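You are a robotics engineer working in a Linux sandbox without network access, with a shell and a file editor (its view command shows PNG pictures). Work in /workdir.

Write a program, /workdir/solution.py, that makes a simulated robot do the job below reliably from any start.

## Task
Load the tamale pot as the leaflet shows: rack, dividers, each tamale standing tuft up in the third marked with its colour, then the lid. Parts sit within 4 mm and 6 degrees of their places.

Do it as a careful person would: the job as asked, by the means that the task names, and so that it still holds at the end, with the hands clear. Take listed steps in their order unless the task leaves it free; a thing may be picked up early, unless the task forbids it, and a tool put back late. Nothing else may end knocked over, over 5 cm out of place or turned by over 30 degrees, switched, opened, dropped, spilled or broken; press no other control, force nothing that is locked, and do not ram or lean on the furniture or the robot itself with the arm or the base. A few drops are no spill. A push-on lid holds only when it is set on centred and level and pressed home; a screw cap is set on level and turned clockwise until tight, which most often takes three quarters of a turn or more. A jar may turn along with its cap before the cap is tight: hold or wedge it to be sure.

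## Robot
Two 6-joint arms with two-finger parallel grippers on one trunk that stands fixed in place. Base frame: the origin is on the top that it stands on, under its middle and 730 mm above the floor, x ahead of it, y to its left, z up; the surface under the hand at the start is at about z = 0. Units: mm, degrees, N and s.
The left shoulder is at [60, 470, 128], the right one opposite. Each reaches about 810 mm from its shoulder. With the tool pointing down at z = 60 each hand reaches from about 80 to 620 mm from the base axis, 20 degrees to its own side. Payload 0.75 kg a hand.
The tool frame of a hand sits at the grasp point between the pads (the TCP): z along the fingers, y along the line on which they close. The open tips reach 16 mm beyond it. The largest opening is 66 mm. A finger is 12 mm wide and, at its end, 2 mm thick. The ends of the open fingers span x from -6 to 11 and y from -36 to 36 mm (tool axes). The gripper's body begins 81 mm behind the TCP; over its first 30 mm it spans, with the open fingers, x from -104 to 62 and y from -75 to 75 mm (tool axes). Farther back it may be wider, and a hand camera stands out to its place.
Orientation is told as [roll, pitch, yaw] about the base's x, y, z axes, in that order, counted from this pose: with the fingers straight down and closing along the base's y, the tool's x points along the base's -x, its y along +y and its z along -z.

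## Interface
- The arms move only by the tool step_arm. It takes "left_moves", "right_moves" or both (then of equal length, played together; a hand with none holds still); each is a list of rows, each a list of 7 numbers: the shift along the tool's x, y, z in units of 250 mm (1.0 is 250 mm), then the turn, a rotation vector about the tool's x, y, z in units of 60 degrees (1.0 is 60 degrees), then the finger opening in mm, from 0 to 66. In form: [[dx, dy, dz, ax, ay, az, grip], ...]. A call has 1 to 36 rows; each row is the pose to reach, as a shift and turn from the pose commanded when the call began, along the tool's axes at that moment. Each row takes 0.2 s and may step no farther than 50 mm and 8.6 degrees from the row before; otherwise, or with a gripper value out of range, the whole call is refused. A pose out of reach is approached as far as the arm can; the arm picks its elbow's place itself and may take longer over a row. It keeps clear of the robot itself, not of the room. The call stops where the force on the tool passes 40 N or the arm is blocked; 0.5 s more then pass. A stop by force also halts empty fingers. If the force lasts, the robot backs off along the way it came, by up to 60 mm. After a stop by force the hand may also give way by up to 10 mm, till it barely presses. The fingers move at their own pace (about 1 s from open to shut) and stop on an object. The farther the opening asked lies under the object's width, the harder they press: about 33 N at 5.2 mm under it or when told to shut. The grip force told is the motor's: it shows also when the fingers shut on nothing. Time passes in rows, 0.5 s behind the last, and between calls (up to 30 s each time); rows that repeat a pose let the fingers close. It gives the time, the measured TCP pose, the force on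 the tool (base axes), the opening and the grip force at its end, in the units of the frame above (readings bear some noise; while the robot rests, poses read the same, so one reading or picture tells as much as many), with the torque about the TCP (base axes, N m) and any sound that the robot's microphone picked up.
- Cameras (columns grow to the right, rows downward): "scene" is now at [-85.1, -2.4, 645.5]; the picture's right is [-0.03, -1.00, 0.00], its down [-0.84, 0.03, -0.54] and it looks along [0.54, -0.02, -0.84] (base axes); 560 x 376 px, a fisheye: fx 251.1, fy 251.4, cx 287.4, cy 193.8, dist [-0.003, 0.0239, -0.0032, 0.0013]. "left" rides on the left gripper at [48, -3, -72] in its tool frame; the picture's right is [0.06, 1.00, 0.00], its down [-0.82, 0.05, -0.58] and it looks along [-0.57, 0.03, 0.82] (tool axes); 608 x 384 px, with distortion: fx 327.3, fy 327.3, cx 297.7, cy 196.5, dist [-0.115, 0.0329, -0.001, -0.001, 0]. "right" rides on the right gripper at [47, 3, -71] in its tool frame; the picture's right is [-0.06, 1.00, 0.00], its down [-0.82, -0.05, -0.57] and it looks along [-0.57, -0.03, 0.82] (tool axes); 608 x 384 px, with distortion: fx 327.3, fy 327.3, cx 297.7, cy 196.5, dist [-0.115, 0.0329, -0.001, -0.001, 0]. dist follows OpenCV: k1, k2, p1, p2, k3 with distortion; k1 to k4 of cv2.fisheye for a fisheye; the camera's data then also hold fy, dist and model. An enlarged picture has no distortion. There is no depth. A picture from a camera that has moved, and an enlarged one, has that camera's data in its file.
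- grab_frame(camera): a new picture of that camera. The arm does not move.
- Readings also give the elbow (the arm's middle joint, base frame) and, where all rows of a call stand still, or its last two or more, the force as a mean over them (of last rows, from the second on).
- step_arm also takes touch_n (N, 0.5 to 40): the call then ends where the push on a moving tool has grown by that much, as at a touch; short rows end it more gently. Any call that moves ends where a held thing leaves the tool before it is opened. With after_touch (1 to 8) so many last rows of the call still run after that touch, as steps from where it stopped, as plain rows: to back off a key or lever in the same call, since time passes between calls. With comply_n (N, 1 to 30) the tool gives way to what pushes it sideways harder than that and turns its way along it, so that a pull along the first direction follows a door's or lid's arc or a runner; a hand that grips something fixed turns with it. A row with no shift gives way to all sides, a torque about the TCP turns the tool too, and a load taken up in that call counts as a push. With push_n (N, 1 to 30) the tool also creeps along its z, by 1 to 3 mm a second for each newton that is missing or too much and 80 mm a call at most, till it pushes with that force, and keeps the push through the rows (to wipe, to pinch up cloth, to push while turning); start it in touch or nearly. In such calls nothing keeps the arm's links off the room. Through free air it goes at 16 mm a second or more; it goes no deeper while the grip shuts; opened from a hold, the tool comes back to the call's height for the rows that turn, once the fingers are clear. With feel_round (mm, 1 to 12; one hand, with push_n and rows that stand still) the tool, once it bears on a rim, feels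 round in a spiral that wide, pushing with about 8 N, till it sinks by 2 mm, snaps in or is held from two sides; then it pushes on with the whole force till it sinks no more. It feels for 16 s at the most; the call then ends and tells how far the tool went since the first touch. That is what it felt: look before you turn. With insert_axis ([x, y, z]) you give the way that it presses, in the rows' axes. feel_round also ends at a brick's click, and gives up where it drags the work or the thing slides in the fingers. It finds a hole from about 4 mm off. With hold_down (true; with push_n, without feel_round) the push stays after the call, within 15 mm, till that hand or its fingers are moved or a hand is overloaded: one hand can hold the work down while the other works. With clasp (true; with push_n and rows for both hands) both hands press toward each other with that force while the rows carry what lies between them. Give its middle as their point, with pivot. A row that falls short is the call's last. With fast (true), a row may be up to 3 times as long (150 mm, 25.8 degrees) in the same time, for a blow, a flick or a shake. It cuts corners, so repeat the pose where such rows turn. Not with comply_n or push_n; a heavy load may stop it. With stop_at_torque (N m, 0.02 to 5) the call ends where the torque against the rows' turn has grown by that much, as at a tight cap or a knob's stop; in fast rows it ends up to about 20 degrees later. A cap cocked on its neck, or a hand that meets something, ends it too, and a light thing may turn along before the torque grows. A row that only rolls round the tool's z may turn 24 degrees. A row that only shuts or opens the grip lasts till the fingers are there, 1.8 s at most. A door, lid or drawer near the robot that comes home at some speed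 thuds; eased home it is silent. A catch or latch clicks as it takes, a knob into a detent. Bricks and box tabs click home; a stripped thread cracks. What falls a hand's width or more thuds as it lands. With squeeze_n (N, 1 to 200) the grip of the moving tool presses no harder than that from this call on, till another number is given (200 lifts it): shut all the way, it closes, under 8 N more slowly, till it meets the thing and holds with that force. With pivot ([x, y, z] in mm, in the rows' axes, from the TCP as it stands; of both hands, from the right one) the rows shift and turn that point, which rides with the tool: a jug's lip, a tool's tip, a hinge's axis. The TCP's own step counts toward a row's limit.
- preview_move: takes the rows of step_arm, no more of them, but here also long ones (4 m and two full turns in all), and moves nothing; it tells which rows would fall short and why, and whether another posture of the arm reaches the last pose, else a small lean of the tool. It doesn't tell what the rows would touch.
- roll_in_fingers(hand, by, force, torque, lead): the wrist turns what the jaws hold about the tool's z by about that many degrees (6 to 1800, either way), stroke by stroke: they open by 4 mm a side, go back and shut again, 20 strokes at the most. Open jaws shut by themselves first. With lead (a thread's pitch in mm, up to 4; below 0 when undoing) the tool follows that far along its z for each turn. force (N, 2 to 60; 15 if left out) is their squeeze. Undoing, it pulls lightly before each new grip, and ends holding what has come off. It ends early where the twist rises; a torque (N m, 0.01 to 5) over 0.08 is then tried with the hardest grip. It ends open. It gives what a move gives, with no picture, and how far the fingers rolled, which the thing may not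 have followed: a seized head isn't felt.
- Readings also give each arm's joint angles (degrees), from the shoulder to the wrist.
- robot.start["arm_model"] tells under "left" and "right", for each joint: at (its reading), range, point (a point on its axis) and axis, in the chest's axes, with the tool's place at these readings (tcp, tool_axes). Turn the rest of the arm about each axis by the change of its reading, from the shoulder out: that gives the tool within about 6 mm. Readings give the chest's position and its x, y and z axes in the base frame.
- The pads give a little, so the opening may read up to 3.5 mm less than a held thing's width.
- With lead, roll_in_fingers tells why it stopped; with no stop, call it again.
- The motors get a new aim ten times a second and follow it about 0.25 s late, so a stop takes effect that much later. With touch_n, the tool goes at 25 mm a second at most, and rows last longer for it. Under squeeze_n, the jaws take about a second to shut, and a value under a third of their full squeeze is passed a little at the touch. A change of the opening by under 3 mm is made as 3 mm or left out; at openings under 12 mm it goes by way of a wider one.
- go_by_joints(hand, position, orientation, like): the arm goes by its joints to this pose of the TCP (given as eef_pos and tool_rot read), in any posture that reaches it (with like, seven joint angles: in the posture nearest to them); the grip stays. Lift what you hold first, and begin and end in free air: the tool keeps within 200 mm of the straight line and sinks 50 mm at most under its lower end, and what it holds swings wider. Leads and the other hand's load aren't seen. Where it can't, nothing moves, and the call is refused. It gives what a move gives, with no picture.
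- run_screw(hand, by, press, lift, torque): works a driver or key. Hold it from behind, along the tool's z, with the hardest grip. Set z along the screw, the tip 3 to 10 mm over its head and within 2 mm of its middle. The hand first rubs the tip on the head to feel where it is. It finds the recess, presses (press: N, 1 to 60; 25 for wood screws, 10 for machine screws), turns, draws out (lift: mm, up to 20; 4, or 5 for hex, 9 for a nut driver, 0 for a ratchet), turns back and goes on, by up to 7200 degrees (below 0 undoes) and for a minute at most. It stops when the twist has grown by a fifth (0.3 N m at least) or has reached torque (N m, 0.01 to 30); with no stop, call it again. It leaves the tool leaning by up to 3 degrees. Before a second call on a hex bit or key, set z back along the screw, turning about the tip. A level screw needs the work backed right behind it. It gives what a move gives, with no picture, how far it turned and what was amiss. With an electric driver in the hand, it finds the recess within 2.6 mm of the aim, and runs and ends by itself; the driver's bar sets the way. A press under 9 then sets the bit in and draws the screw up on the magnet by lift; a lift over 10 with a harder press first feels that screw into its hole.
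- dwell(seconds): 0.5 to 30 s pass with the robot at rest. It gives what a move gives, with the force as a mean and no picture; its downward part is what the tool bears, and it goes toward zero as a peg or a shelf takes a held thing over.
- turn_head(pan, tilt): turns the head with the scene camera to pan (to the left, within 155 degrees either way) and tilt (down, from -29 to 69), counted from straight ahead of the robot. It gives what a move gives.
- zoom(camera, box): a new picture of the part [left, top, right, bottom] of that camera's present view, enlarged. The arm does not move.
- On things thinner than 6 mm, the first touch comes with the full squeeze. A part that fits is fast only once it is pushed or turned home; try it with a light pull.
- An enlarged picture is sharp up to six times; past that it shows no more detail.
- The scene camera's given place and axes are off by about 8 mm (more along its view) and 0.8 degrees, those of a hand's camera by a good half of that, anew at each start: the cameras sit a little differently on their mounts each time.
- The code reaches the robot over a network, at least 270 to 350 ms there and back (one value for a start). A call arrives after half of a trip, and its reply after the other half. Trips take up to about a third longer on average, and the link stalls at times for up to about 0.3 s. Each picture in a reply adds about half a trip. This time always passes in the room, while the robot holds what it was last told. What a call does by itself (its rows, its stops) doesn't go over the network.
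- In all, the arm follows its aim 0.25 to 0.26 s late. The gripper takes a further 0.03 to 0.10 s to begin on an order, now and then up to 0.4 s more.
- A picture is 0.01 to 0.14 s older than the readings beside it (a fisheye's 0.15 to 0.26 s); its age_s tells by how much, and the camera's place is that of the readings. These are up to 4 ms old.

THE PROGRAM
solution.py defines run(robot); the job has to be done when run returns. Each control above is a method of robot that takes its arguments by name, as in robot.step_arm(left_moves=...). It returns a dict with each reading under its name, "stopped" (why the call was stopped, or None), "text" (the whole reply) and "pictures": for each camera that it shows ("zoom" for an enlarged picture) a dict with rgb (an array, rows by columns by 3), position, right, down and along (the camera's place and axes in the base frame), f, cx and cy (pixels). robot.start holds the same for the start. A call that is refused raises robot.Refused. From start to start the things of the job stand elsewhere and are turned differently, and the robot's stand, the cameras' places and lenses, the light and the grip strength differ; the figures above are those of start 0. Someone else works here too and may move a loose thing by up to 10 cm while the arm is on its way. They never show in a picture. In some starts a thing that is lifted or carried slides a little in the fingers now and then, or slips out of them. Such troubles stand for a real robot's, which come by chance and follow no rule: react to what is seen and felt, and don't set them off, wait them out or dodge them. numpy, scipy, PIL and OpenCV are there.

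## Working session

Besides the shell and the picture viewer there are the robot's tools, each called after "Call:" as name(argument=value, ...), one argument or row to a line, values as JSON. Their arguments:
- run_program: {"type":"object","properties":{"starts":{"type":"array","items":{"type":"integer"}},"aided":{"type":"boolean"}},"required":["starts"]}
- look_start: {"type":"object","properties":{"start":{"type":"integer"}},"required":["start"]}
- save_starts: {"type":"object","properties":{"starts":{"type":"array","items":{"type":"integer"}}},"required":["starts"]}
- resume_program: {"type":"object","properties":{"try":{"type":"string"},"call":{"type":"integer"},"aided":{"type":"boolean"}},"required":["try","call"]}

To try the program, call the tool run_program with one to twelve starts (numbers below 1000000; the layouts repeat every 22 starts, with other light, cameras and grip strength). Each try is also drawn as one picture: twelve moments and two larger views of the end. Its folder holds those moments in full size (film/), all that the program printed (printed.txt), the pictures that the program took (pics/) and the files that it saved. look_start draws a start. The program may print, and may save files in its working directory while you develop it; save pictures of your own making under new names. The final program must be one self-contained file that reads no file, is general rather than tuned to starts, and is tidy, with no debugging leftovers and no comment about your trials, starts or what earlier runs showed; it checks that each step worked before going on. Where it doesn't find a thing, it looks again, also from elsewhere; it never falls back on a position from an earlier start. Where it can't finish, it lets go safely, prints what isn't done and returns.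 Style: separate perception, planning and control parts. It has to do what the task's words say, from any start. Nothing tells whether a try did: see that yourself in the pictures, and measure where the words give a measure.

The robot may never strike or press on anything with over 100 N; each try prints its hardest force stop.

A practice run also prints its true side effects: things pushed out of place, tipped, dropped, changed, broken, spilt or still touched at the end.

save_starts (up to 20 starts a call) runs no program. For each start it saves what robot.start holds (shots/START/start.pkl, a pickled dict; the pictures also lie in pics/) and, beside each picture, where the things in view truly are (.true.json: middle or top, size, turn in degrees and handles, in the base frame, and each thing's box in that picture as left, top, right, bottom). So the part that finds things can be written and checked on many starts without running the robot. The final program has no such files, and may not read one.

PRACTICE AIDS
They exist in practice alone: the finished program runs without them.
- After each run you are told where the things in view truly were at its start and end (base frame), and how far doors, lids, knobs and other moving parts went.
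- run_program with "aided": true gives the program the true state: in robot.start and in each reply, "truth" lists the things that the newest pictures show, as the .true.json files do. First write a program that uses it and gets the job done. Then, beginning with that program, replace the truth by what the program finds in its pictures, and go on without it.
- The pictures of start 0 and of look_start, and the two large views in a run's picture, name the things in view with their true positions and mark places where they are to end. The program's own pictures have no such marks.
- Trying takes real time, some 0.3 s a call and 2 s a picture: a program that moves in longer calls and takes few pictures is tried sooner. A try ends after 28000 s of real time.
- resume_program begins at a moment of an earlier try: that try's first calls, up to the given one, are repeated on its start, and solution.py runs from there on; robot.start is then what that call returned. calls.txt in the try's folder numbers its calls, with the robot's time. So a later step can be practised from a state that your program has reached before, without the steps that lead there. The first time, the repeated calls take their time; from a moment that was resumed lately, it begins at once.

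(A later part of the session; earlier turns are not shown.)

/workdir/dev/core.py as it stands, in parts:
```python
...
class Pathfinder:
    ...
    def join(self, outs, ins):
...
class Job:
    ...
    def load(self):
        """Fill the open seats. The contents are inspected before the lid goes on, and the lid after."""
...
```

Call:
run_program(
  starts=[100,101,102,103,104,105,106,107,108,109],
)

```text
start 100: the program ran to its end; ended at 766 s after 507 calls; force stops 0; side effects: none; picture: runs/026_start100/film.png
truly, at the start (base frame, mm): steaming rack middle [168.0, 268.0, 58.0], turned 98.0 degrees; divider middle [447.0, -170.0, 58.0], turned 0.0 degrees; divider middle [447.0, -240.0, 58.0], turned 0.0 degrees; divider middle [447.0, -310.0, 58.0], turned 0.0 degrees; green tamale middle [189.0, -142.0, 59.0], turned 127.0 degrees; green tamale middle [249.0, -247.0, 59.0], turned -69.0 degrees; green tamale middle [72.0, -311.0, 20.0], turned -88.0 degrees; red tamale middle [175.0, 4.0, 59.0], turned 44.0 degrees; red tamale middle [342.0, -172.0, 59.0], turned 98.0 degrees; red tamale middle [363.0, -358.0, 59.0], turned 69.0 degrees; pink tamale middle [49.0, -128.0, 50.0], turned -97.0 degrees; pink tamale middle [272.0, -172.0, 59.0], turned -121.0 degrees; pink tamale middle [446.0, -363.0, 59.0], turned 160.0 degrees; tamale pot lid middle [420.0, 290.0, 31.0], turned -90.0 degrees; milk fudge middle [230.0, 701.0, 9.0], turned 176.0 degrees; coconut bar middle [90.0, 691.0, 9.0], turned -175.0 degrees
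truly, at the end (base frame, mm): tamale pot lid middle [334.0, -2.0, 166.0], turned -120.0 degrees; milk fudge middle [230.0, 701.0, 9.0], turned 176.0 degrees; coconut bar middle [90.0, 691.0, 9.0], turned -175.0 degrees; pink gift box right inner wall middle [120.0, 768.0, 1.0], turned to 0.0 degrees (shut 90.0, open 0.0); pink gift box right lid wing middle [280.0, 839.0, 1.0], turned to 0.0 degrees (shut 90.0, open 0.0); pink gift box right back ear middle [198.0, 829.0, 1.0], turned to 0.0 degrees (shut 90.0, open 0.0)
truly, parts that move: pink gift box right inner wall turns from 90 (shut) to 0 (open) degrees: 0 at the start, 0 to 0 on the way, 0 at the end; pink gift box right lid wing turns from 90 (shut) to 0 (open) degrees: 0 at the start, 0 to 0 on the way, 0 at the end; pink gift box right back ear turns from 90 (shut) to 0 (open) degrees: 0 at the start, 0 to 0 on the way, 0 at the end
Done: the pot is loaded and the lid is on.

start 101: the program ran to its end; ended at 1031 s after 653 calls; force stops 0; side effects: none; picture: runs/026_start101/film.png
truly, at the start (base frame, mm): steaming rack middle [249.0, 213.0, 63.0], turned -90.0 degrees; divider middle [447.0, -170.0, 58.0], turned 0.0 degrees; divider middle [447.0, -240.0, 58.0], turned 0.0 degrees; divider middle [447.0, -310.0, 58.0], turned 0.0 degrees; green tamale middle [229.0, -466.0, 19.0], turned 179.0 degrees; green tamale middle [297.0, -235.0, 59.0], turned 140.0 degrees; green tamale middle [79.0, -161.0, 50.0], turned -41.0 degrees; red tamale middle [178.0, -98.0, 59.0], turned 101.0 degrees; red tamale middle [476.0, -114.0, 59.0], turned 60.0 degrees; red tamale middle [593.0, -350.0, 19.0], turned 92.0 degrees; pink tamale middle [87.0, 49.0, 50.0],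 turned -63.0 degrees; pink tamale middle [293.0, -319.0, 59.0], turned 144.0 degrees; pink tamale middle [432.0, -366.0, 59.0], turned -59.0 degrees; tamale pot lid middle [420.0, 290.0, 31.0], turned -90.0 degrees; milk fudge middle [230.0, 701.0, 9.0], turned 176.0 degrees; tamale pot middle [332.0, -2.0, 80.0], turned -90.0 degrees
truly, at the end (base frame, mm): tamale pot lid middle [334.0, -4.0, 166.0], turned -120.0 degrees; milk fudge middle [230.0, 701.0, 9.0], turned 176.0 degrees; coconut bar middle [90.0, 691.0, 9.0], turned -175.0 degrees; pink gift box right inner wall middle [120.0, 768.0, 1.0], turned to 0.0 degrees (shut 90.0, open 0.0); pink gift box right lid wing middle [280.0, 839.0, 1.0], turned to 0.0 degrees (shut 90.0, open 0.0); pink gift box right back ear middle [198.0, 829.0, 1.0], turned to 0.0 degrees (shut 90.0, open 0.0)
truly, parts that move: pink gift box right inner wall turns from 90 (shut) to 0 (open) degrees: 0 at the start, 0 to 0 on the way, 0 at the end; pink gift box right lid wing turns from 90 (shut) to 0 (open) degrees: 0 at the start, 0 to 0 on the way, 0 at the end; pink gift box right back ear turns from 90 (shut) to 0 (open) degrees: 0 at the start, 0 to 0 on the way, 0 at the end
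Done: the pot is loaded and the lid is on.

start 102: the program ran to its end; ended at 886 s after 552 calls; force stops 0; side effects: none; picture: runs/026_start102/film.png
truly, at the start (base frame, mm): steaming rack middle [218.0, 244.0, 63.0], turned 5.0 degrees; divider middle [447.0, -170.0, 58.0], turned 0.0 degrees; divider middle [447.0, -240.0, 58.0], turned 0.0 degrees; divider middle [447.0, -310.0, 58.0], turned 0.0 degrees; green tamale middle [23.0, -164.0, 50.0], turned 171.0 degrees; green tamale middle [262.0, -475.0, 19.0], turned 176.0 degrees; green tamale middle [201.0, -51.0, 59.0], turned -172.0 degrees; red tamale middle [200.0, -172.0, 59.0], turned -144.0 degrees; red tamale middle [480.0, -92.0, 59.0], turned -161.0 degrees; red tamale middle [495.0, -352.0, 59.0], turned 84.0 degrees; pink tamale middle [251.0, -251.0, 59.0], turned -145.0 degrees; pink tamale middle [60.0, -98.0, 50.0], turned 153.0 degrees; pink tamale middle [368.0, -286.0, 59.0], turned 4.0 degrees; tamale pot lid middle [452.0, 325.0, 31.0], turned -89.0 degrees; tamale pot middle [332.0, -2.0, 80.0], turned -90.0 degrees; steamer board middle [337.0, -2.0, 14.0], turned -90.0 degrees
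truly, at the end (base frame, mm): tamale pot lid middle [332.0, -2.0, 166.0], turned -129.0 degrees; milk fudge middle [230.0, 701.0, 9.0], turned 176.0 degrees; coconut bar middle [90.0, 691.0, 9.0], turned -175.0 degrees; pink gift box right inner wall middle [120.0, 768.0, 1.0], turned to 0.0 degrees (shut 90.0, open 0.0); pink gift box right lid wing middle [280.0, 839.0, 1.0], turned to 0.0 degrees (shut 90.0, open 0.0); pink gift box right back ear middle [198.0, 829.0, 1.0], turned to 0.0 degrees (shut 90.0, open 0.0)
truly, parts that move: pink gift box right inner wall turns from 90 (shut) to 0 (open) degrees: 0 at the start, 0 to 0 on the way, 0 at the end; pink gift box right lid wing turns from 90 (shut) to 0 (open) degrees: 0 at the start, 0 to 0 on the way, 0 at the end; pink gift box right back ear turns from 90 (shut) to 0 (open) degrees: 0 at the start, 0 to 0 on the way, 0 at the end
Setback: the rack has slipped
Done: the pot is loaded and the lid is on.

start 103: the program ran to its end; ended at 1524 s after 970 calls; force stops 0; side effects: none; picture: runs/026_start103/film.png
truly, at the start (base frame, mm): steaming rack middle [249.0, 213.0, 63.0], turned -90.0 degrees; divider middle [447.0, -170.0, 58.0], turned 0.0 degrees; divider middle [447.0, -240.0, 58.0], turned 0.0 degrees; divider middle [447.0, -310.0, 58.0], turned 0.0 degrees; green tamale middle [262.0, -268.0, 59.0], turned 159.0 degrees; green tamale middle [197.0, -77.0, 59.0], turned 136.0 degrees; green tamale middle [71.0, -136.0, 20.0], turned 90.0 degrees; red tamale middle [174.0, -240.0, 59.0], turned 13.0 degrees; red tamale middle [466.0, 90.0, 59.0], turned -77.0 degrees; red tamale middle [274.0, -476.0, 20.0], turned 0.0 degrees; pink tamale middle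 [174.0, -324.0, 59.0], turned 164.0 degrees; pink tamale middle [203.0, -478.0, 19.0], turned -5.0 degrees; pink tamale middle [376.0, -476.0, 19.0], turned -176.0 degrees; tamale pot lid middle [420.0, 290.0, 31.0], turned -90.0 degrees; milk fudge middle [230.0, 701.0, 9.0], turned 176.0 degrees; tamale pot middle [332.0, -2.0, 80.0], turned -90.0 degrees
truly, at the end (base frame, mm): tamale pot lid middle [332.0, -1.0, 166.0], turned -120.0 degrees; milk fudge middle [230.0, 701.0, 9.0], turned 176.0 degrees; coconut bar middle [90.0, 691.0, 9.0], turned -175.0 degrees; pink gift box right inner wall middle [120.0, 768.0, 1.0], turned to 0.0 degrees (shut 90.0, open 0.0); pink gift box right lid wing middle [280.0, 839.0, 1.0], turned to 0.0 degrees (shut 90.0, open 0.0); pink gift box right back ear middle [198.0, 829.0, 1.0], turned to 0.0 degrees (shut 90.0, open 0.0); pink gift box right wall top middle [120.0, 796.0, 1.0], turned to 0.0 degrees (shut 90.0, open 0.0)
truly, parts that move: pink gift box right inner wall turns from 90 (shut) to 0 (open) degrees: 0 at the start, 0 to 0 on the way, 0 at the end; pink gift box right lid wing turns from 90 (shut) to 0 (open) degrees: 0 at the start, 0 to 0 on the way, 0 at the end; pink gift box right back ear turns from 90 (shut) to 0 (open) degrees: 0 at the start, 0 to 0 on the way, 0 at the end; pink gift box right wall top turns from 90 (shut) to 0 (open) degrees: 0 at the start, 0 to 0 on the way, 0 at the end
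Setback: the left arm did not get through: stopped in row 5 (left hand): the held thing left the tool; the commanded pose is now the measured one
Setback: the right arm did not get through: stopped in row 9 (right hand): the held thing left the tool; the commanded pose is now the measured one
Done: the pot is loaded and the lid is on.

start 104: the program ran to its end; ended at 922 s after 586 calls; force stops 0; side effects: none; picture: runs/026_start104/film.png
truly, at the start (base frame, mm): steaming rack middle [162.0, 276.0, 60.0], turned -127.0 degrees; divider middle [447.0, -170.0, 58.0], turned 0.0 degrees; divider middle [447.0, -240.0, 58.0], turned 0.0 degrees; divider middle [447.0, -310.0, 58.0], turned 0.0 degrees; green tamale middle [78.0, -118.0, 19.0], turned -83.0 degrees; green tamale middle [66.0, -258.0, 50.0], turned 102.0 degrees; green tamale middle [66.0, -82.0, 50.0], turned 159.0 degrees; red tamale middle [276.0, -324.0, 59.0], turned -27.0 degrees; red tamale middle [477.0, 112.0, 59.0], turned -55.0 degrees; red tamale middle [355.0, -412.0, 50.0], turned -128.0 degrees; pink tamale middle [191.0, -344.0, 59.0], turned 49.0 degrees; pink tamale middle [308.0, -182.0, 59.0], turned 13.0 degrees; pink tamale middle [342.0, -242.0, 59.0], turned -74.0 degrees; tamale pot lid middle [490.0, 351.0, 31.0], turned -161.0 degrees; milk fudge middle [230.0, 701.0, 9.0], turned 176.0 degrees; tamale pot middle [332.0, -2.0, 80.0], turned -90.0 degrees
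truly, at the end (base frame, mm): tamale pot lid middle [333.0, -1.0, 166.0], turned 150.0 degrees; milk fudge middle [230.0, 701.0, 9.0], turned 176.0 degrees; coconut bar middle [90.0, 691.0, 9.0], turned -175.0 degrees; pink gift box right inner wall middle [120.0, 768.0, 1.0], turned to 0.0 degrees (shut 90.0, open 0.0); pink gift box right lid wing middle [280.0, 839.0, 1.0], turned to 0.0 degrees (shut 90.0, open 0.0)
truly, parts that move: pink gift box right inner wall turns from 90 (shut) to 0 (open) degrees: 0 at the start, 0 to 0 on the way, 0 at the end; pink gift box right lid wing turns from 90 (shut) to 0 (open) degrees: 0 at the start, 0 to 0 on the way, 0 at the end
Done: the pot is loaded and the lid is on.

start 105: the program ran to its end; ended at 847 s after 532 calls; force stops 0; side effects: none; picture: runs/026_start105/film.png
truly, at the start (base frame, mm): steaming rack middle [162.0, 248.0, 58.0], turned 99.0 degrees; divider middle [447.0, -170.0, 58.0], turned 0.0 degrees; divider middle [447.0, -240.0, 58.0], turned 0.0 degrees; divider middle [447.0, -310.0, 58.0], turned 0.0 degrees; green tamale middle [218.0, -203.0, 59.0], turned 30.0 degrees; green tamale middle [167.0, -102.0, 59.0], turned 115.0 degrees; green tamale middle [60.0, -205.0, 50.0], turned 73.0 degrees; red tamale middle [215.0, -466.0, 19.0], turned 1.0 degrees; red tamale middle [475.0, -8.0, 59.0], turned 32.0 degrees; red tamale middle [332.0, -374.0, 59.0], turned -32.0 degrees; pink tamale middle [296.0, -167.0, 59.0], turned -179.0 degrees; pink tamale middle [178.0, 78.0, 59.0], turned 37.0 degrees; pink tamale middle [423.0, -477.0, 20.0], turned -179.0 degrees; tamale pot lid middle [410.0, 350.0, 31.0], turned -23.0 degrees; milk fudge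 middle [230.0, 701.0, 9.0], turned 176.0 degrees; coconut bar middle [90.0, 691.0, 9.0], turned -175.0 degrees
truly, at the end (base frame, mm): tamale pot lid middle [334.0, -2.0, 166.0], turned -62.0 degrees; milk fudge middle [230.0, 701.0, 9.0], turned 176.0 degrees; coconut bar middle [90.0, 691.0, 9.0], turned -175.0 degrees; pink gift box right inner wall middle [120.0, 768.0, 1.0], turned to 0.0 degrees (shut 90.0, open 0.0); pink gift box right lid wing middle [280.0, 839.0, 1.0], turned to 0.0 degrees (shut 90.0, open 0.0); pink gift box right back ear middle [198.0, 829.0, 1.0], turned to 0.0 degrees (shut 90.0, open 0.0)
truly, parts that move: pink gift box right inner wall turns from 90 (shut) to 0 (open) degrees: 0 at the start, 0 to 0 on the way, 0 at the end; pink gift box right lid wing turns from 90 (shut) to 0 (open) degrees: 0 at the start, 0 to 0 on the way, 0 at the end; pink gift box right back ear turns from 90 (shut) to 0 (open) degrees: 0 at the start, 0 to 0 on the way, 0 at the end
Done: the pot is loaded and the lid is on.

start 106: the program ran to its end; ended at 714 s after 472 calls; force stops 0; side effects: none; picture: runs/026_start106/film.png
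truly, at the start (base frame, mm): steaming rack middle [187.0, 251.0, 61.0], turned 150.0 degrees; divider middle [447.0, -170.0, 58.0], turned 0.0 degrees; divider middle [447.0, -240.0, 58.0], turned 0.0 degrees; divider middle [447.0, -310.0, 58.0], turned 0.0 degrees; green tamale middle [164.0, -220.0, 59.0], turned -69.0 degrees; green tamale middle [177.0, -13.0, 59.0], turned -69.0 degrees; green tamale middle [167.0, -106.0, 59.0], turned 29.0 degrees; red tamale middle [276.0, -230.0, 59.0], turned 64.0 degrees; red tamale middle [482.0, -26.0, 59.0], turned 35.0 degrees; red tamale middle [445.0, -376.0, 59.0], turned 49.0 degrees; pink tamale middle [187.0, -334.0, 59.0], turned 161.0 degrees; pink tamale middle [190.0, 55.0, 59.0], turned -75.0 degrees; pink tamale middle [323.0, -370.0, 59.0], turned -63.0 degrees; tamale pot lid middle [420.0, 290.0, 31.0], turned -90.0 degrees; milk fudge middle [230.0, 701.0, 9.0], turned 176.0 degrees; coconut bar middle [90.0, 691.0, 9.0], turned -175.0 degrees
truly, at the end (base frame, mm): tamale pot lid middle [333.0, -2.0, 166.0], turned -121.0 degrees; milk fudge middle [230.0, 701.0, 9.0], turned 176.0 degrees; coconut bar middle [90.0, 691.0, 9.0], turned -175.0 degrees; pink gift box right inner wall middle [120.0, 768.0, 1.0], turned to 0.0 degrees (shut 90.0, open 0.0); pink gift box right lid wing middle [280.0, 839.0, 1.0], turned to 0.0 degrees (shut 90.0, open 0.0); pink gift box right back ear middle [198.0, 829.0, 1.0], turned to 0.0 degrees (shut 90.0, open 0.0)
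truly, parts that move: pink gift box right inner wall turns from 90 (shut) to 0 (open) degrees: 0 at the start, 0 to 0 on the way, 0 at the end; pink gift box right lid wing turns from 90 (shut) to 0 (open) degrees: 0 at the start, 0 to 0 on the way, 0 at the end; pink gift box right back ear turns from 90 (shut) to 0 (open) degrees: 0 at the start, 0 to 0 on the way, 0 at the end
Done: the pot is loaded and the lid is on.

start 107: the program ran to its end; ended at 749 s after 484 calls; force stops 0; side effects: none; picture: runs/026_start107/film.png
truly, at the start (base frame, mm): steaming rack middle [249.0, 213.0, 63.0], turned -90.0 degrees; divider middle [447.0, -170.0, 58.0], turned 0.0 degrees; divider middle [447.0, -240.0, 58.0], turned 0.0 degrees; divider middle [447.0, -310.0, 58.0], turned 0.0 degrees; green tamale middle [173.0, 72.0, 59.0], turned -4.0 degrees; green tamale middle [6.0, -263.0, 50.0], turned -138.0 degrees; green tamale middle [254.0, -327.0, 59.0], turned -150.0 degrees; red tamale middle [90.0, -54.0, 50.0], turned 115.0 degrees; red tamale middle [483.0, -113.0, 59.0], turned 88.0 degrees; red tamale middle [342.0, -312.0, 59.0], turned 145.0 degrees; pink tamale middle [94.0, -297.0, 50.0], turned -152.0 degrees; pink tamale middle [82.0, 105.0, 50.0], turned 44.0 degrees; pink tamale middle [287.0, -470.0, 20.0], turned 1.0 degrees; tamale pot lid middle [420.0, 290.0, 31.0], turned -90.0 degrees; milk fudge middle [230.0, 701.0, 9.0], turned 176.0 degrees; tamale pot middle [332.0, -2.0, 80.0], turned -90.0 degrees
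truly, at the end (base frame, mm): tamale pot lid middle [333.0, -3.0, 166.0], turned -119.0 degrees; milk fudge middle [230.0, 701.0, 9.0], turned 176.0 degrees; coconut bar middle [90.0, 691.0, 9.0], turned -175.0 degrees; pink gift box right inner wall middle [120.0, 768.0, 1.0], turned to 0.0 degrees (shut 90.0, open 0.0); pink gift box right lid wing middle [280.0, 839.0, 1.0], turned to 0.0 degrees (shut 90.0, open 0.0); pink gift box right back ear middle [198.0, 829.0, 1.0], turned to 0.0 degrees (shut 90.0, open 0.0)
truly, parts that move: pink gift box right inner wall turns from 90 (shut) to 0 (open) degrees: 0 at the start, 0 to 0 on the way, 0 at the end; pink gift box right lid wing turns from 90 (shut) to 0 (open) degrees: 0 at the start, 0 to 0 on the way, 0 at the end; pink gift box right back ear turns from 90 (shut) to 0 (open) degrees: 0 at the start, 0 to 0 on the way, 0 at the end
Done: the pot is loaded and the lid is on.

start 108: the program ran to its end; ended at 934 s after 607 calls; force stops 0; side effects: none; picture: runs/026_start108/film.png
truly, at the start (base frame, mm): steaming rack middle [249.0, 213.0, 63.0], turned -90.0 degrees; divider middle [447.0, -170.0, 58.0], turned 0.0 degrees; divider middle [447.0, -240.0, 58.0], turned 0.0 degrees; divider middle [447.0, -310.0, 58.0], turned 0.0 degrees; green tamale middle [79.0, -138.0, 20.0], turned -91.0 degrees; green tamale middle [74.0, 65.0, 50.0], turned -41.0 degrees; green tamale middle [-6.0, -269.0, 50.0], turned 6.0 degrees; red tamale middle [279.0, -381.0, 59.0], turned 0.0 degrees; red tamale middle [354.0, -172.0, 59.0], turned 40.0 degrees; red tamale middle [498.0, -381.0, 59.0], turned -176.0 degrees; pink tamale middle [179.0, -54.0, 59.0], turned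 -134.0 degrees; pink tamale middle [227.0, -173.0, 59.0], turned 99.0 degrees; pink tamale middle [342.0, -242.0, 59.0], turned -74.0 degrees; tamale pot lid middle [501.0, 330.0, 31.0], turned -83.0 degrees; milk fudge middle [230.0, 701.0, 9.0], turned 176.0 degrees; tamale pot middle [332.0, -2.0, 80.0], turned -90.0 degrees
truly, at the end (base frame, mm): tamale pot lid middle [332.0, -3.0, 166.0], turned -124.0 degrees; milk fudge middle [230.0, 701.0, 9.0], turned 176.0 degrees; coconut bar middle [90.0, 691.0, 9.0], turned -175.0 degrees; pink gift box right inner wall middle [120.0, 768.0, 1.0], turned to 0.0 degrees (shut 90.0, open 0.0); pink gift box right lid wing middle [280.0, 839.0, 1.0], turned to 0.0 degrees (shut 90.0, open 0.0); pink gift box right back ear middle [198.0, 829.0, 1.0], turned to 0.0 degrees (shut 90.0, open 0.0)
truly, parts that move: pink gift box right inner wall turns from 90 (shut) to 0 (open) degrees: 0 at the start, 0 to 0 on the way, 0 at the end; pink gift box right lid wing turns from 90 (shut) to 0 (open) degrees: 0 at the start, 0 to 0 on the way, 0 at the end; pink gift box right back ear turns from 90 (shut) to 0 (open) degrees: 0 at the start, 0 to 0 on the way, 0 at the end
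Setback: the green tamale is not where it was
Done: the pot is loaded and the lid is on.

start 109: the program ran to its end; ended at 812 s after 518 calls; force stops 0; side effects: none; picture: runs/026_start109/film.png
truly, at the start (base frame, mm): steaming rack middle [166.0, 261.0, 61.0], turned -106.0 degrees; divider middle [447.0, -170.0, 58.0], turned 0.0 degrees; divider middle [447.0, -240.0, 58.0], turned 0.0 degrees; divider middle [447.0, -310.0, 58.0], turned 0.0 degrees; green tamale middle [175.0, 35.0, 59.0], turned -49.0 degrees; green tamale middle [235.0, -176.0, 59.0], turned 108.0 degrees; green tamale middle [230.0, -246.0, 59.0], turned -99.0 degrees; red tamale middle [73.0, -251.0, 20.0], turned -90.0 degrees; red tamale middle [394.0, -467.0, 19.0], turned -176.0 degrees; pink tamale middle [207.0, -382.0, 59.0], turned 18.0 degrees; pink tamale middle [68.0, -71.0, 50.0], turned 121.0 degrees; pink tamale middle [344.0, -331.0, 59.0], turned -57.0 degrees; tamale pot lid middle [420.0, 290.0, 31.0], turned -90.0 degrees; milk fudge middle [230.0, 701.0, 9.0], turned 176.0 degrees; tamale pot middle [332.0, -2.0, 80.0], turned -90.0 degrees; coconut bar middle [90.0, 691.0, 9.0], turned -175.0 degrees
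truly, at the end (base frame, mm): tamale pot lid middle [333.0, -2.0, 166.0], turned -120.0 degrees; milk fudge middle [230.0, 701.0, 9.0], turned 176.0 degrees; coconut bar middle [90.0, 691.0, 9.0], turned -175.0 degrees; pink gift box right inner wall middle [120.0, 768.0, 1.0], turned to 0.0 degrees (shut 90.0, open 0.0); pink gift box right lid wing middle [280.0, 839.0, 1.0], turned to 0.0 degrees (shut 90.0, open 0.0); pink gift box right back ear middle [198.0, 829.0, 1.0], turned to 0.0 degrees (shut 90.0, open 0.0)
truly, parts that move: pink gift box right inner wall turns from 90 (shut) to 0 (open) degrees: 0 at the start, 0 to 0 on the way, 0 at the end; pink gift box right lid wing turns from 90 (shut) to 0 (open) degrees: 0 at the start, 0 to 0 on the way, 0 at the end; pink gift box right back ear turns from 90 (shut) to 0 (open) degrees: 0 at the start, 0 to 0 on the way, 0 at the end
Done: the pot is loaded and the lid is on.
```

```bash
cd /workdir && cp solution.py /tmp/solution_026.py && ls runs/026_start103 && ls runs/026_start103/pics | tail -32 | tr '\n' ' ' && tail -42 runs/026_start103/calls.txt | cut -c1-110 | head -24 && cat runs/026_start103/pics/$(ls runs/026_start103/pics | grep json | tail -1) | head -c 700
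```

```text
calls.txt
film
film.png
pics
printed.txt
solution.py
949_right.json 949_right.png 951_right.json 951_right.png 958_right.json 958_right.png 967_right.json 967_right.png 970_zoom.json 970_zoom.png 971_right.json 971_right.png 973_right.json 973_right.png 979_right.json 979_right.png 980_zoom.json 980_zoom.png 982_right.json 982_right.png 985_right.json 985_right.png 987_right.json 987_right.png 992_right.json 992_right.png 995_zoom.json 995_zoom.png 996_zoom.json 996_zoom.png 999_right.json 999_right.png 929 1453.5 s step_arm
930 1453.8 s grab_frame
931 1455.3 s go_by_joints
932 1459.5 s step_arm
933 1459.9 s zoom
934 1460.6 s zoom
935 1462.0 s go_by_joints
936 1467.7 s step_arm
937 1468.0 s grab_frame
938 1469.3 s go_by_joints
939 1472.6 s step_arm
940 1473.0 s grab_frame
941 1474.3 s go_by_joints
942 1477.6 s step_arm
943 1478.0 s grab_frame
944 1483.3 s go_by_joints
945 1487.5 s step_arm
946 1488.5 s go_by_joints
947 1491.7 s step_arm
948 1492.1 s zoom
949 1492.7 s grab_frame
950 1494.8 s step_arm
951 1495.1 s grab_frame
952 1497.0 s step_arm
{"position": [356.1, -78.8, 289.4], "right": [-0.8127, -0.5707, -0.118], "down": [-0.4932, 0.5657, 0.6609], "along": [-0.3105, 0.5953, -0.7412], "f": 327.3, "cx": 297.7, "cy": 196.5, "fy": 327.3, "dist": [-0.115, 0.0329, -0.001, -0.001, 0], "model": "radial", "age_s": 0.041}
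```

```bash
cd /workdir && cat > dev/prelid.py <<'E'
import sys,glob,re,cv2,numpy as np
tiles=[]
for d in sorted(sum((glob.glob('/workdir/runs/%s*'%p) for p in sys.argv[1:]),[])):
    P=sorted(glob.glob(d+'/pics/*.png'),key=lambda f:int(re.search(r'(\d+)_',f.split('/')[-1]).group(1)))
    K=[f.split('_')[-1][0] for f in P]; s=''.join(K); i=s.rfind('zzrrr')
    im=cv2.imread(P[i+1]); im=cv2.resize(im,(380,380),interpolation=cv2.INTER_AREA)
    h=cv2.imread(P[i+3]); h=cv2.resize(h,(380,240),interpolation=cv2.INTER_AREA)
    t=np.vstack([im,h]); cv2.putText(t,d.split('_')[-1],(5,20),0,0.7,(0,255,255),2); tiles.append(t)
while len(tiles)%5: tiles.append(0*tiles[0])
cv2.imwrite('/tmp/m.png',np.vstack([np.hstack(tiles[k:k+5]) for k in range(0,len(tiles),5)]))
E
python3 dev/prelid.py 026
```

```text
(no output)
```

View /tmp/m.png

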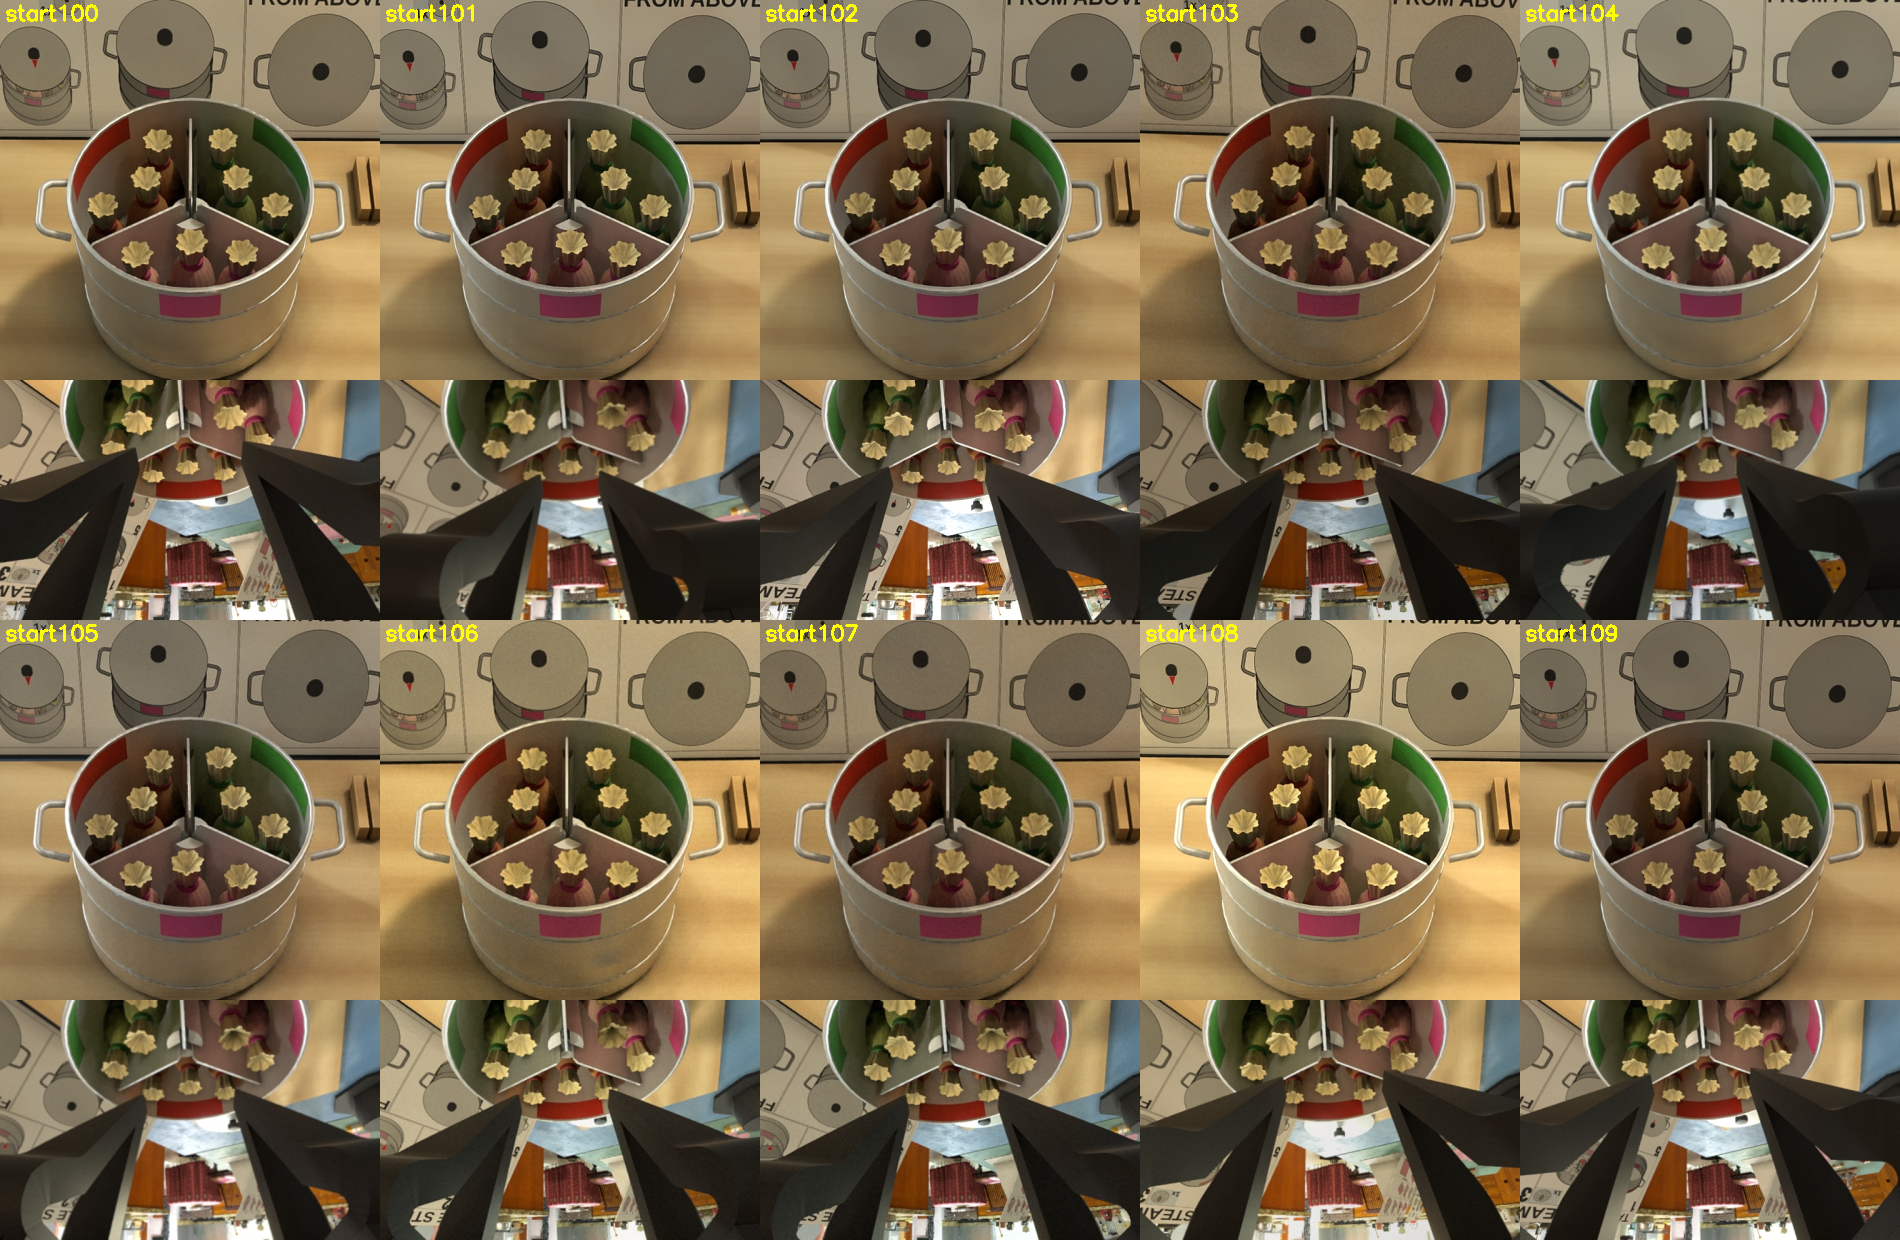

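```bash
cd /workdir && python3 - <<'E'
import glob,re,json,numpy as np
for r in ('026_start103','026_start101','026_start108'):
    d='runs/'+r
    P=sorted(glob.glob(d+'/pics/*.png'),key=lambda f:int(re.search(r'(\d+)_',f.split('/')[-1]).group(1)))
    s=''.join(f.split('_')[-1][0] for f in P); print(r,s)
    out=[]
    for i in range(1,len(P)-2):
        if s[i]=='z' and s[i-1]!=s[i+1]+'x' and s[i+1] in 'lr' and s[i+2]==s[i+1]:
            j=json.load(open(P[i+2][:-3]+'json')); p=np.array(j['position']); 
            if p[2]<230 or np.hypot(p[0]-332,p[1])>150 or (i+3<len(s) and s[i+3]==s[i+1] and i+4<len(s) and s[i+4]=='z'): out.append('%s:%s%s'%(P[i+2].split('/')[-1][:-4].split('_')[0],s[i+1],p.round().astype(int).tolist()))
    print(' '.join(out))
E
```

```text
026_start103 slrszllllllllrrrrrrrrzzzzzzzzzzzzzzzzzzllzzzzzzzzzzzzzzzzzzzrrzlllzlllllzrrrzrrrrrzrrrzrrrrrzrrrzrrrrrzrrrzrrrrzrrrzrrrrzlllzllllzrrrzrrrrzrrrzrrrrzrrrzrrrzrrrrzrrrzrrrzrrrrzrrrzrrrzrrrzrrrrzrrrzrrrzrrrrzzrrrzrrzzrrrzzzzzzzzzzzzzzllllzrrrrzlllzllllzrrrrzrrrrzrrrrzrrrrzrrrrzrrrrzrrrrzrrrrzrrrrzrrrrzrrrzrrrrzzrrrzlllzllzz
102:l[206, 281, 190] 139:r[442, -231, 273] 149:l[187, 157, 189] 183:r[358, -307, 147] 216:r[363, -237, 156] 247:r[395, -163, 201] 280:r[184, -330, 160] 309:r[92, -391, 160] 340:l[399, 166, 163] 368:r[178, -131, 206] 394:r[123, -321, 169] 421:r[396, -520, 129] 442:r[420, -470, 196] 468:r[294, -517, 130] 489:r[326, -469, 170] 517:r[234, -562, 136] 534:r[46, -154, 126] 554:r[220, -291, 192] 582:r[311, -487, 131] 603:r[182, -271, 190] 632:r[266, -113, 265] 641:r[297, -63, 192] 657:r[265, -113, 265] 705:r[335, -87, 217] 729:l[180, 246, 202] 759:r[169, -318, 202] 780:r[210, -277, 202] 801:r[178, -225, 202] 823:r[244, -349, 203] 844:r[244, -310, 203] 866:r[297, -438, 193] 887:r[359, -469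, 194] 909:r[378, -442, 194] 930:r[258, -468, 192] 951:r[299, -469, 194] 973:r[214, -442, 175] 1002:r[266, -114, 265] 1014:l[355, 323, 137]
026_start101 slrszllllllllrrrrrrrrzzzzzzzzzzzzzzzzzzlllzllllzlzlllllzrrrzrrrrrzrrrzrrrrrzrrrzrrrrrzrrrzrrrrzrrrzrrrrzlllzllllzlllzllllzrrrzrrrrzrrrzrrrrzrrrzrrrrzrrrzrrrzrrrzrrrzrrrrzrrrzrrrzrrrrzzrrrzrrrzrrrrzzrrrzrrrzrrrrzzrrrzlllzllzz
102:l[204, 278, 191] 154:r[353, -300, 146] 188:r[357, -230, 154] 222:r[390, -157, 194] 253:r[230, -304, 157] 281:r[206, -365, 158] 294:r[290, -44, 228] 314:l[154, -4, 165] 346:l[101, 145, 157] 373:r[362, -386, 190] 399:r[78, -214, 192] 424:r[399, -168, 167] 449:r[538, -344, 122] 470:r[246, -478, 130] 492:r[276, -233, 140] 514:r[190, -281, 172] 542:r[262, -483, 67] 564:r[200, -264, 186] 593:r[268, -102, 262] 602:r[291, -58, 188] 638:r[267, -102, 262] 647:r[292, -60, 188] 679:r[267, -102, 262] 690:l[355, 318, 138]
026_start108 slrszllllllllrrrrrrrrzzzzzzzzzzzzzzzzzzlllzlllllzrrrzrrrrrzrrrzrrrrrzrrrzrrrrrzrrrzrrrrzlllzllllzrrrzrrrrzrrrzrrrrzrrrzrrrrzrrrzrrrrzrrrzrrrrzrrrrzlllzllllzrzzrrrzzzzzzzzzzzzzzrrrzrrrrzrrrzrrrzrrrzrrrrzzrrrzlllzllzz
102:l[204, 280, 194] 137:r[351, -307, 155] 173:r[350, -238, 154] 205:r[387, -166, 196] 238:r[260, -307, 163] 268:l[154, 40, 167] 302:r[19, -363, 153] 329:r[180, -234, 191] 355:r[186, -413, 171] 383:r[399, -402, 171] 412:r[292, -240, 179] 440:r[166, 32, 154] 465:l[157, 271, 173] 506:r[257, -115, 265] 530:r[297, -76, 193] 557:r[66, -99, 137] 577:r[287, -283, 146] 598:r[193, -277, 189] 630:r[256, -114, 265] 642:l[430, 352, 139]
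```

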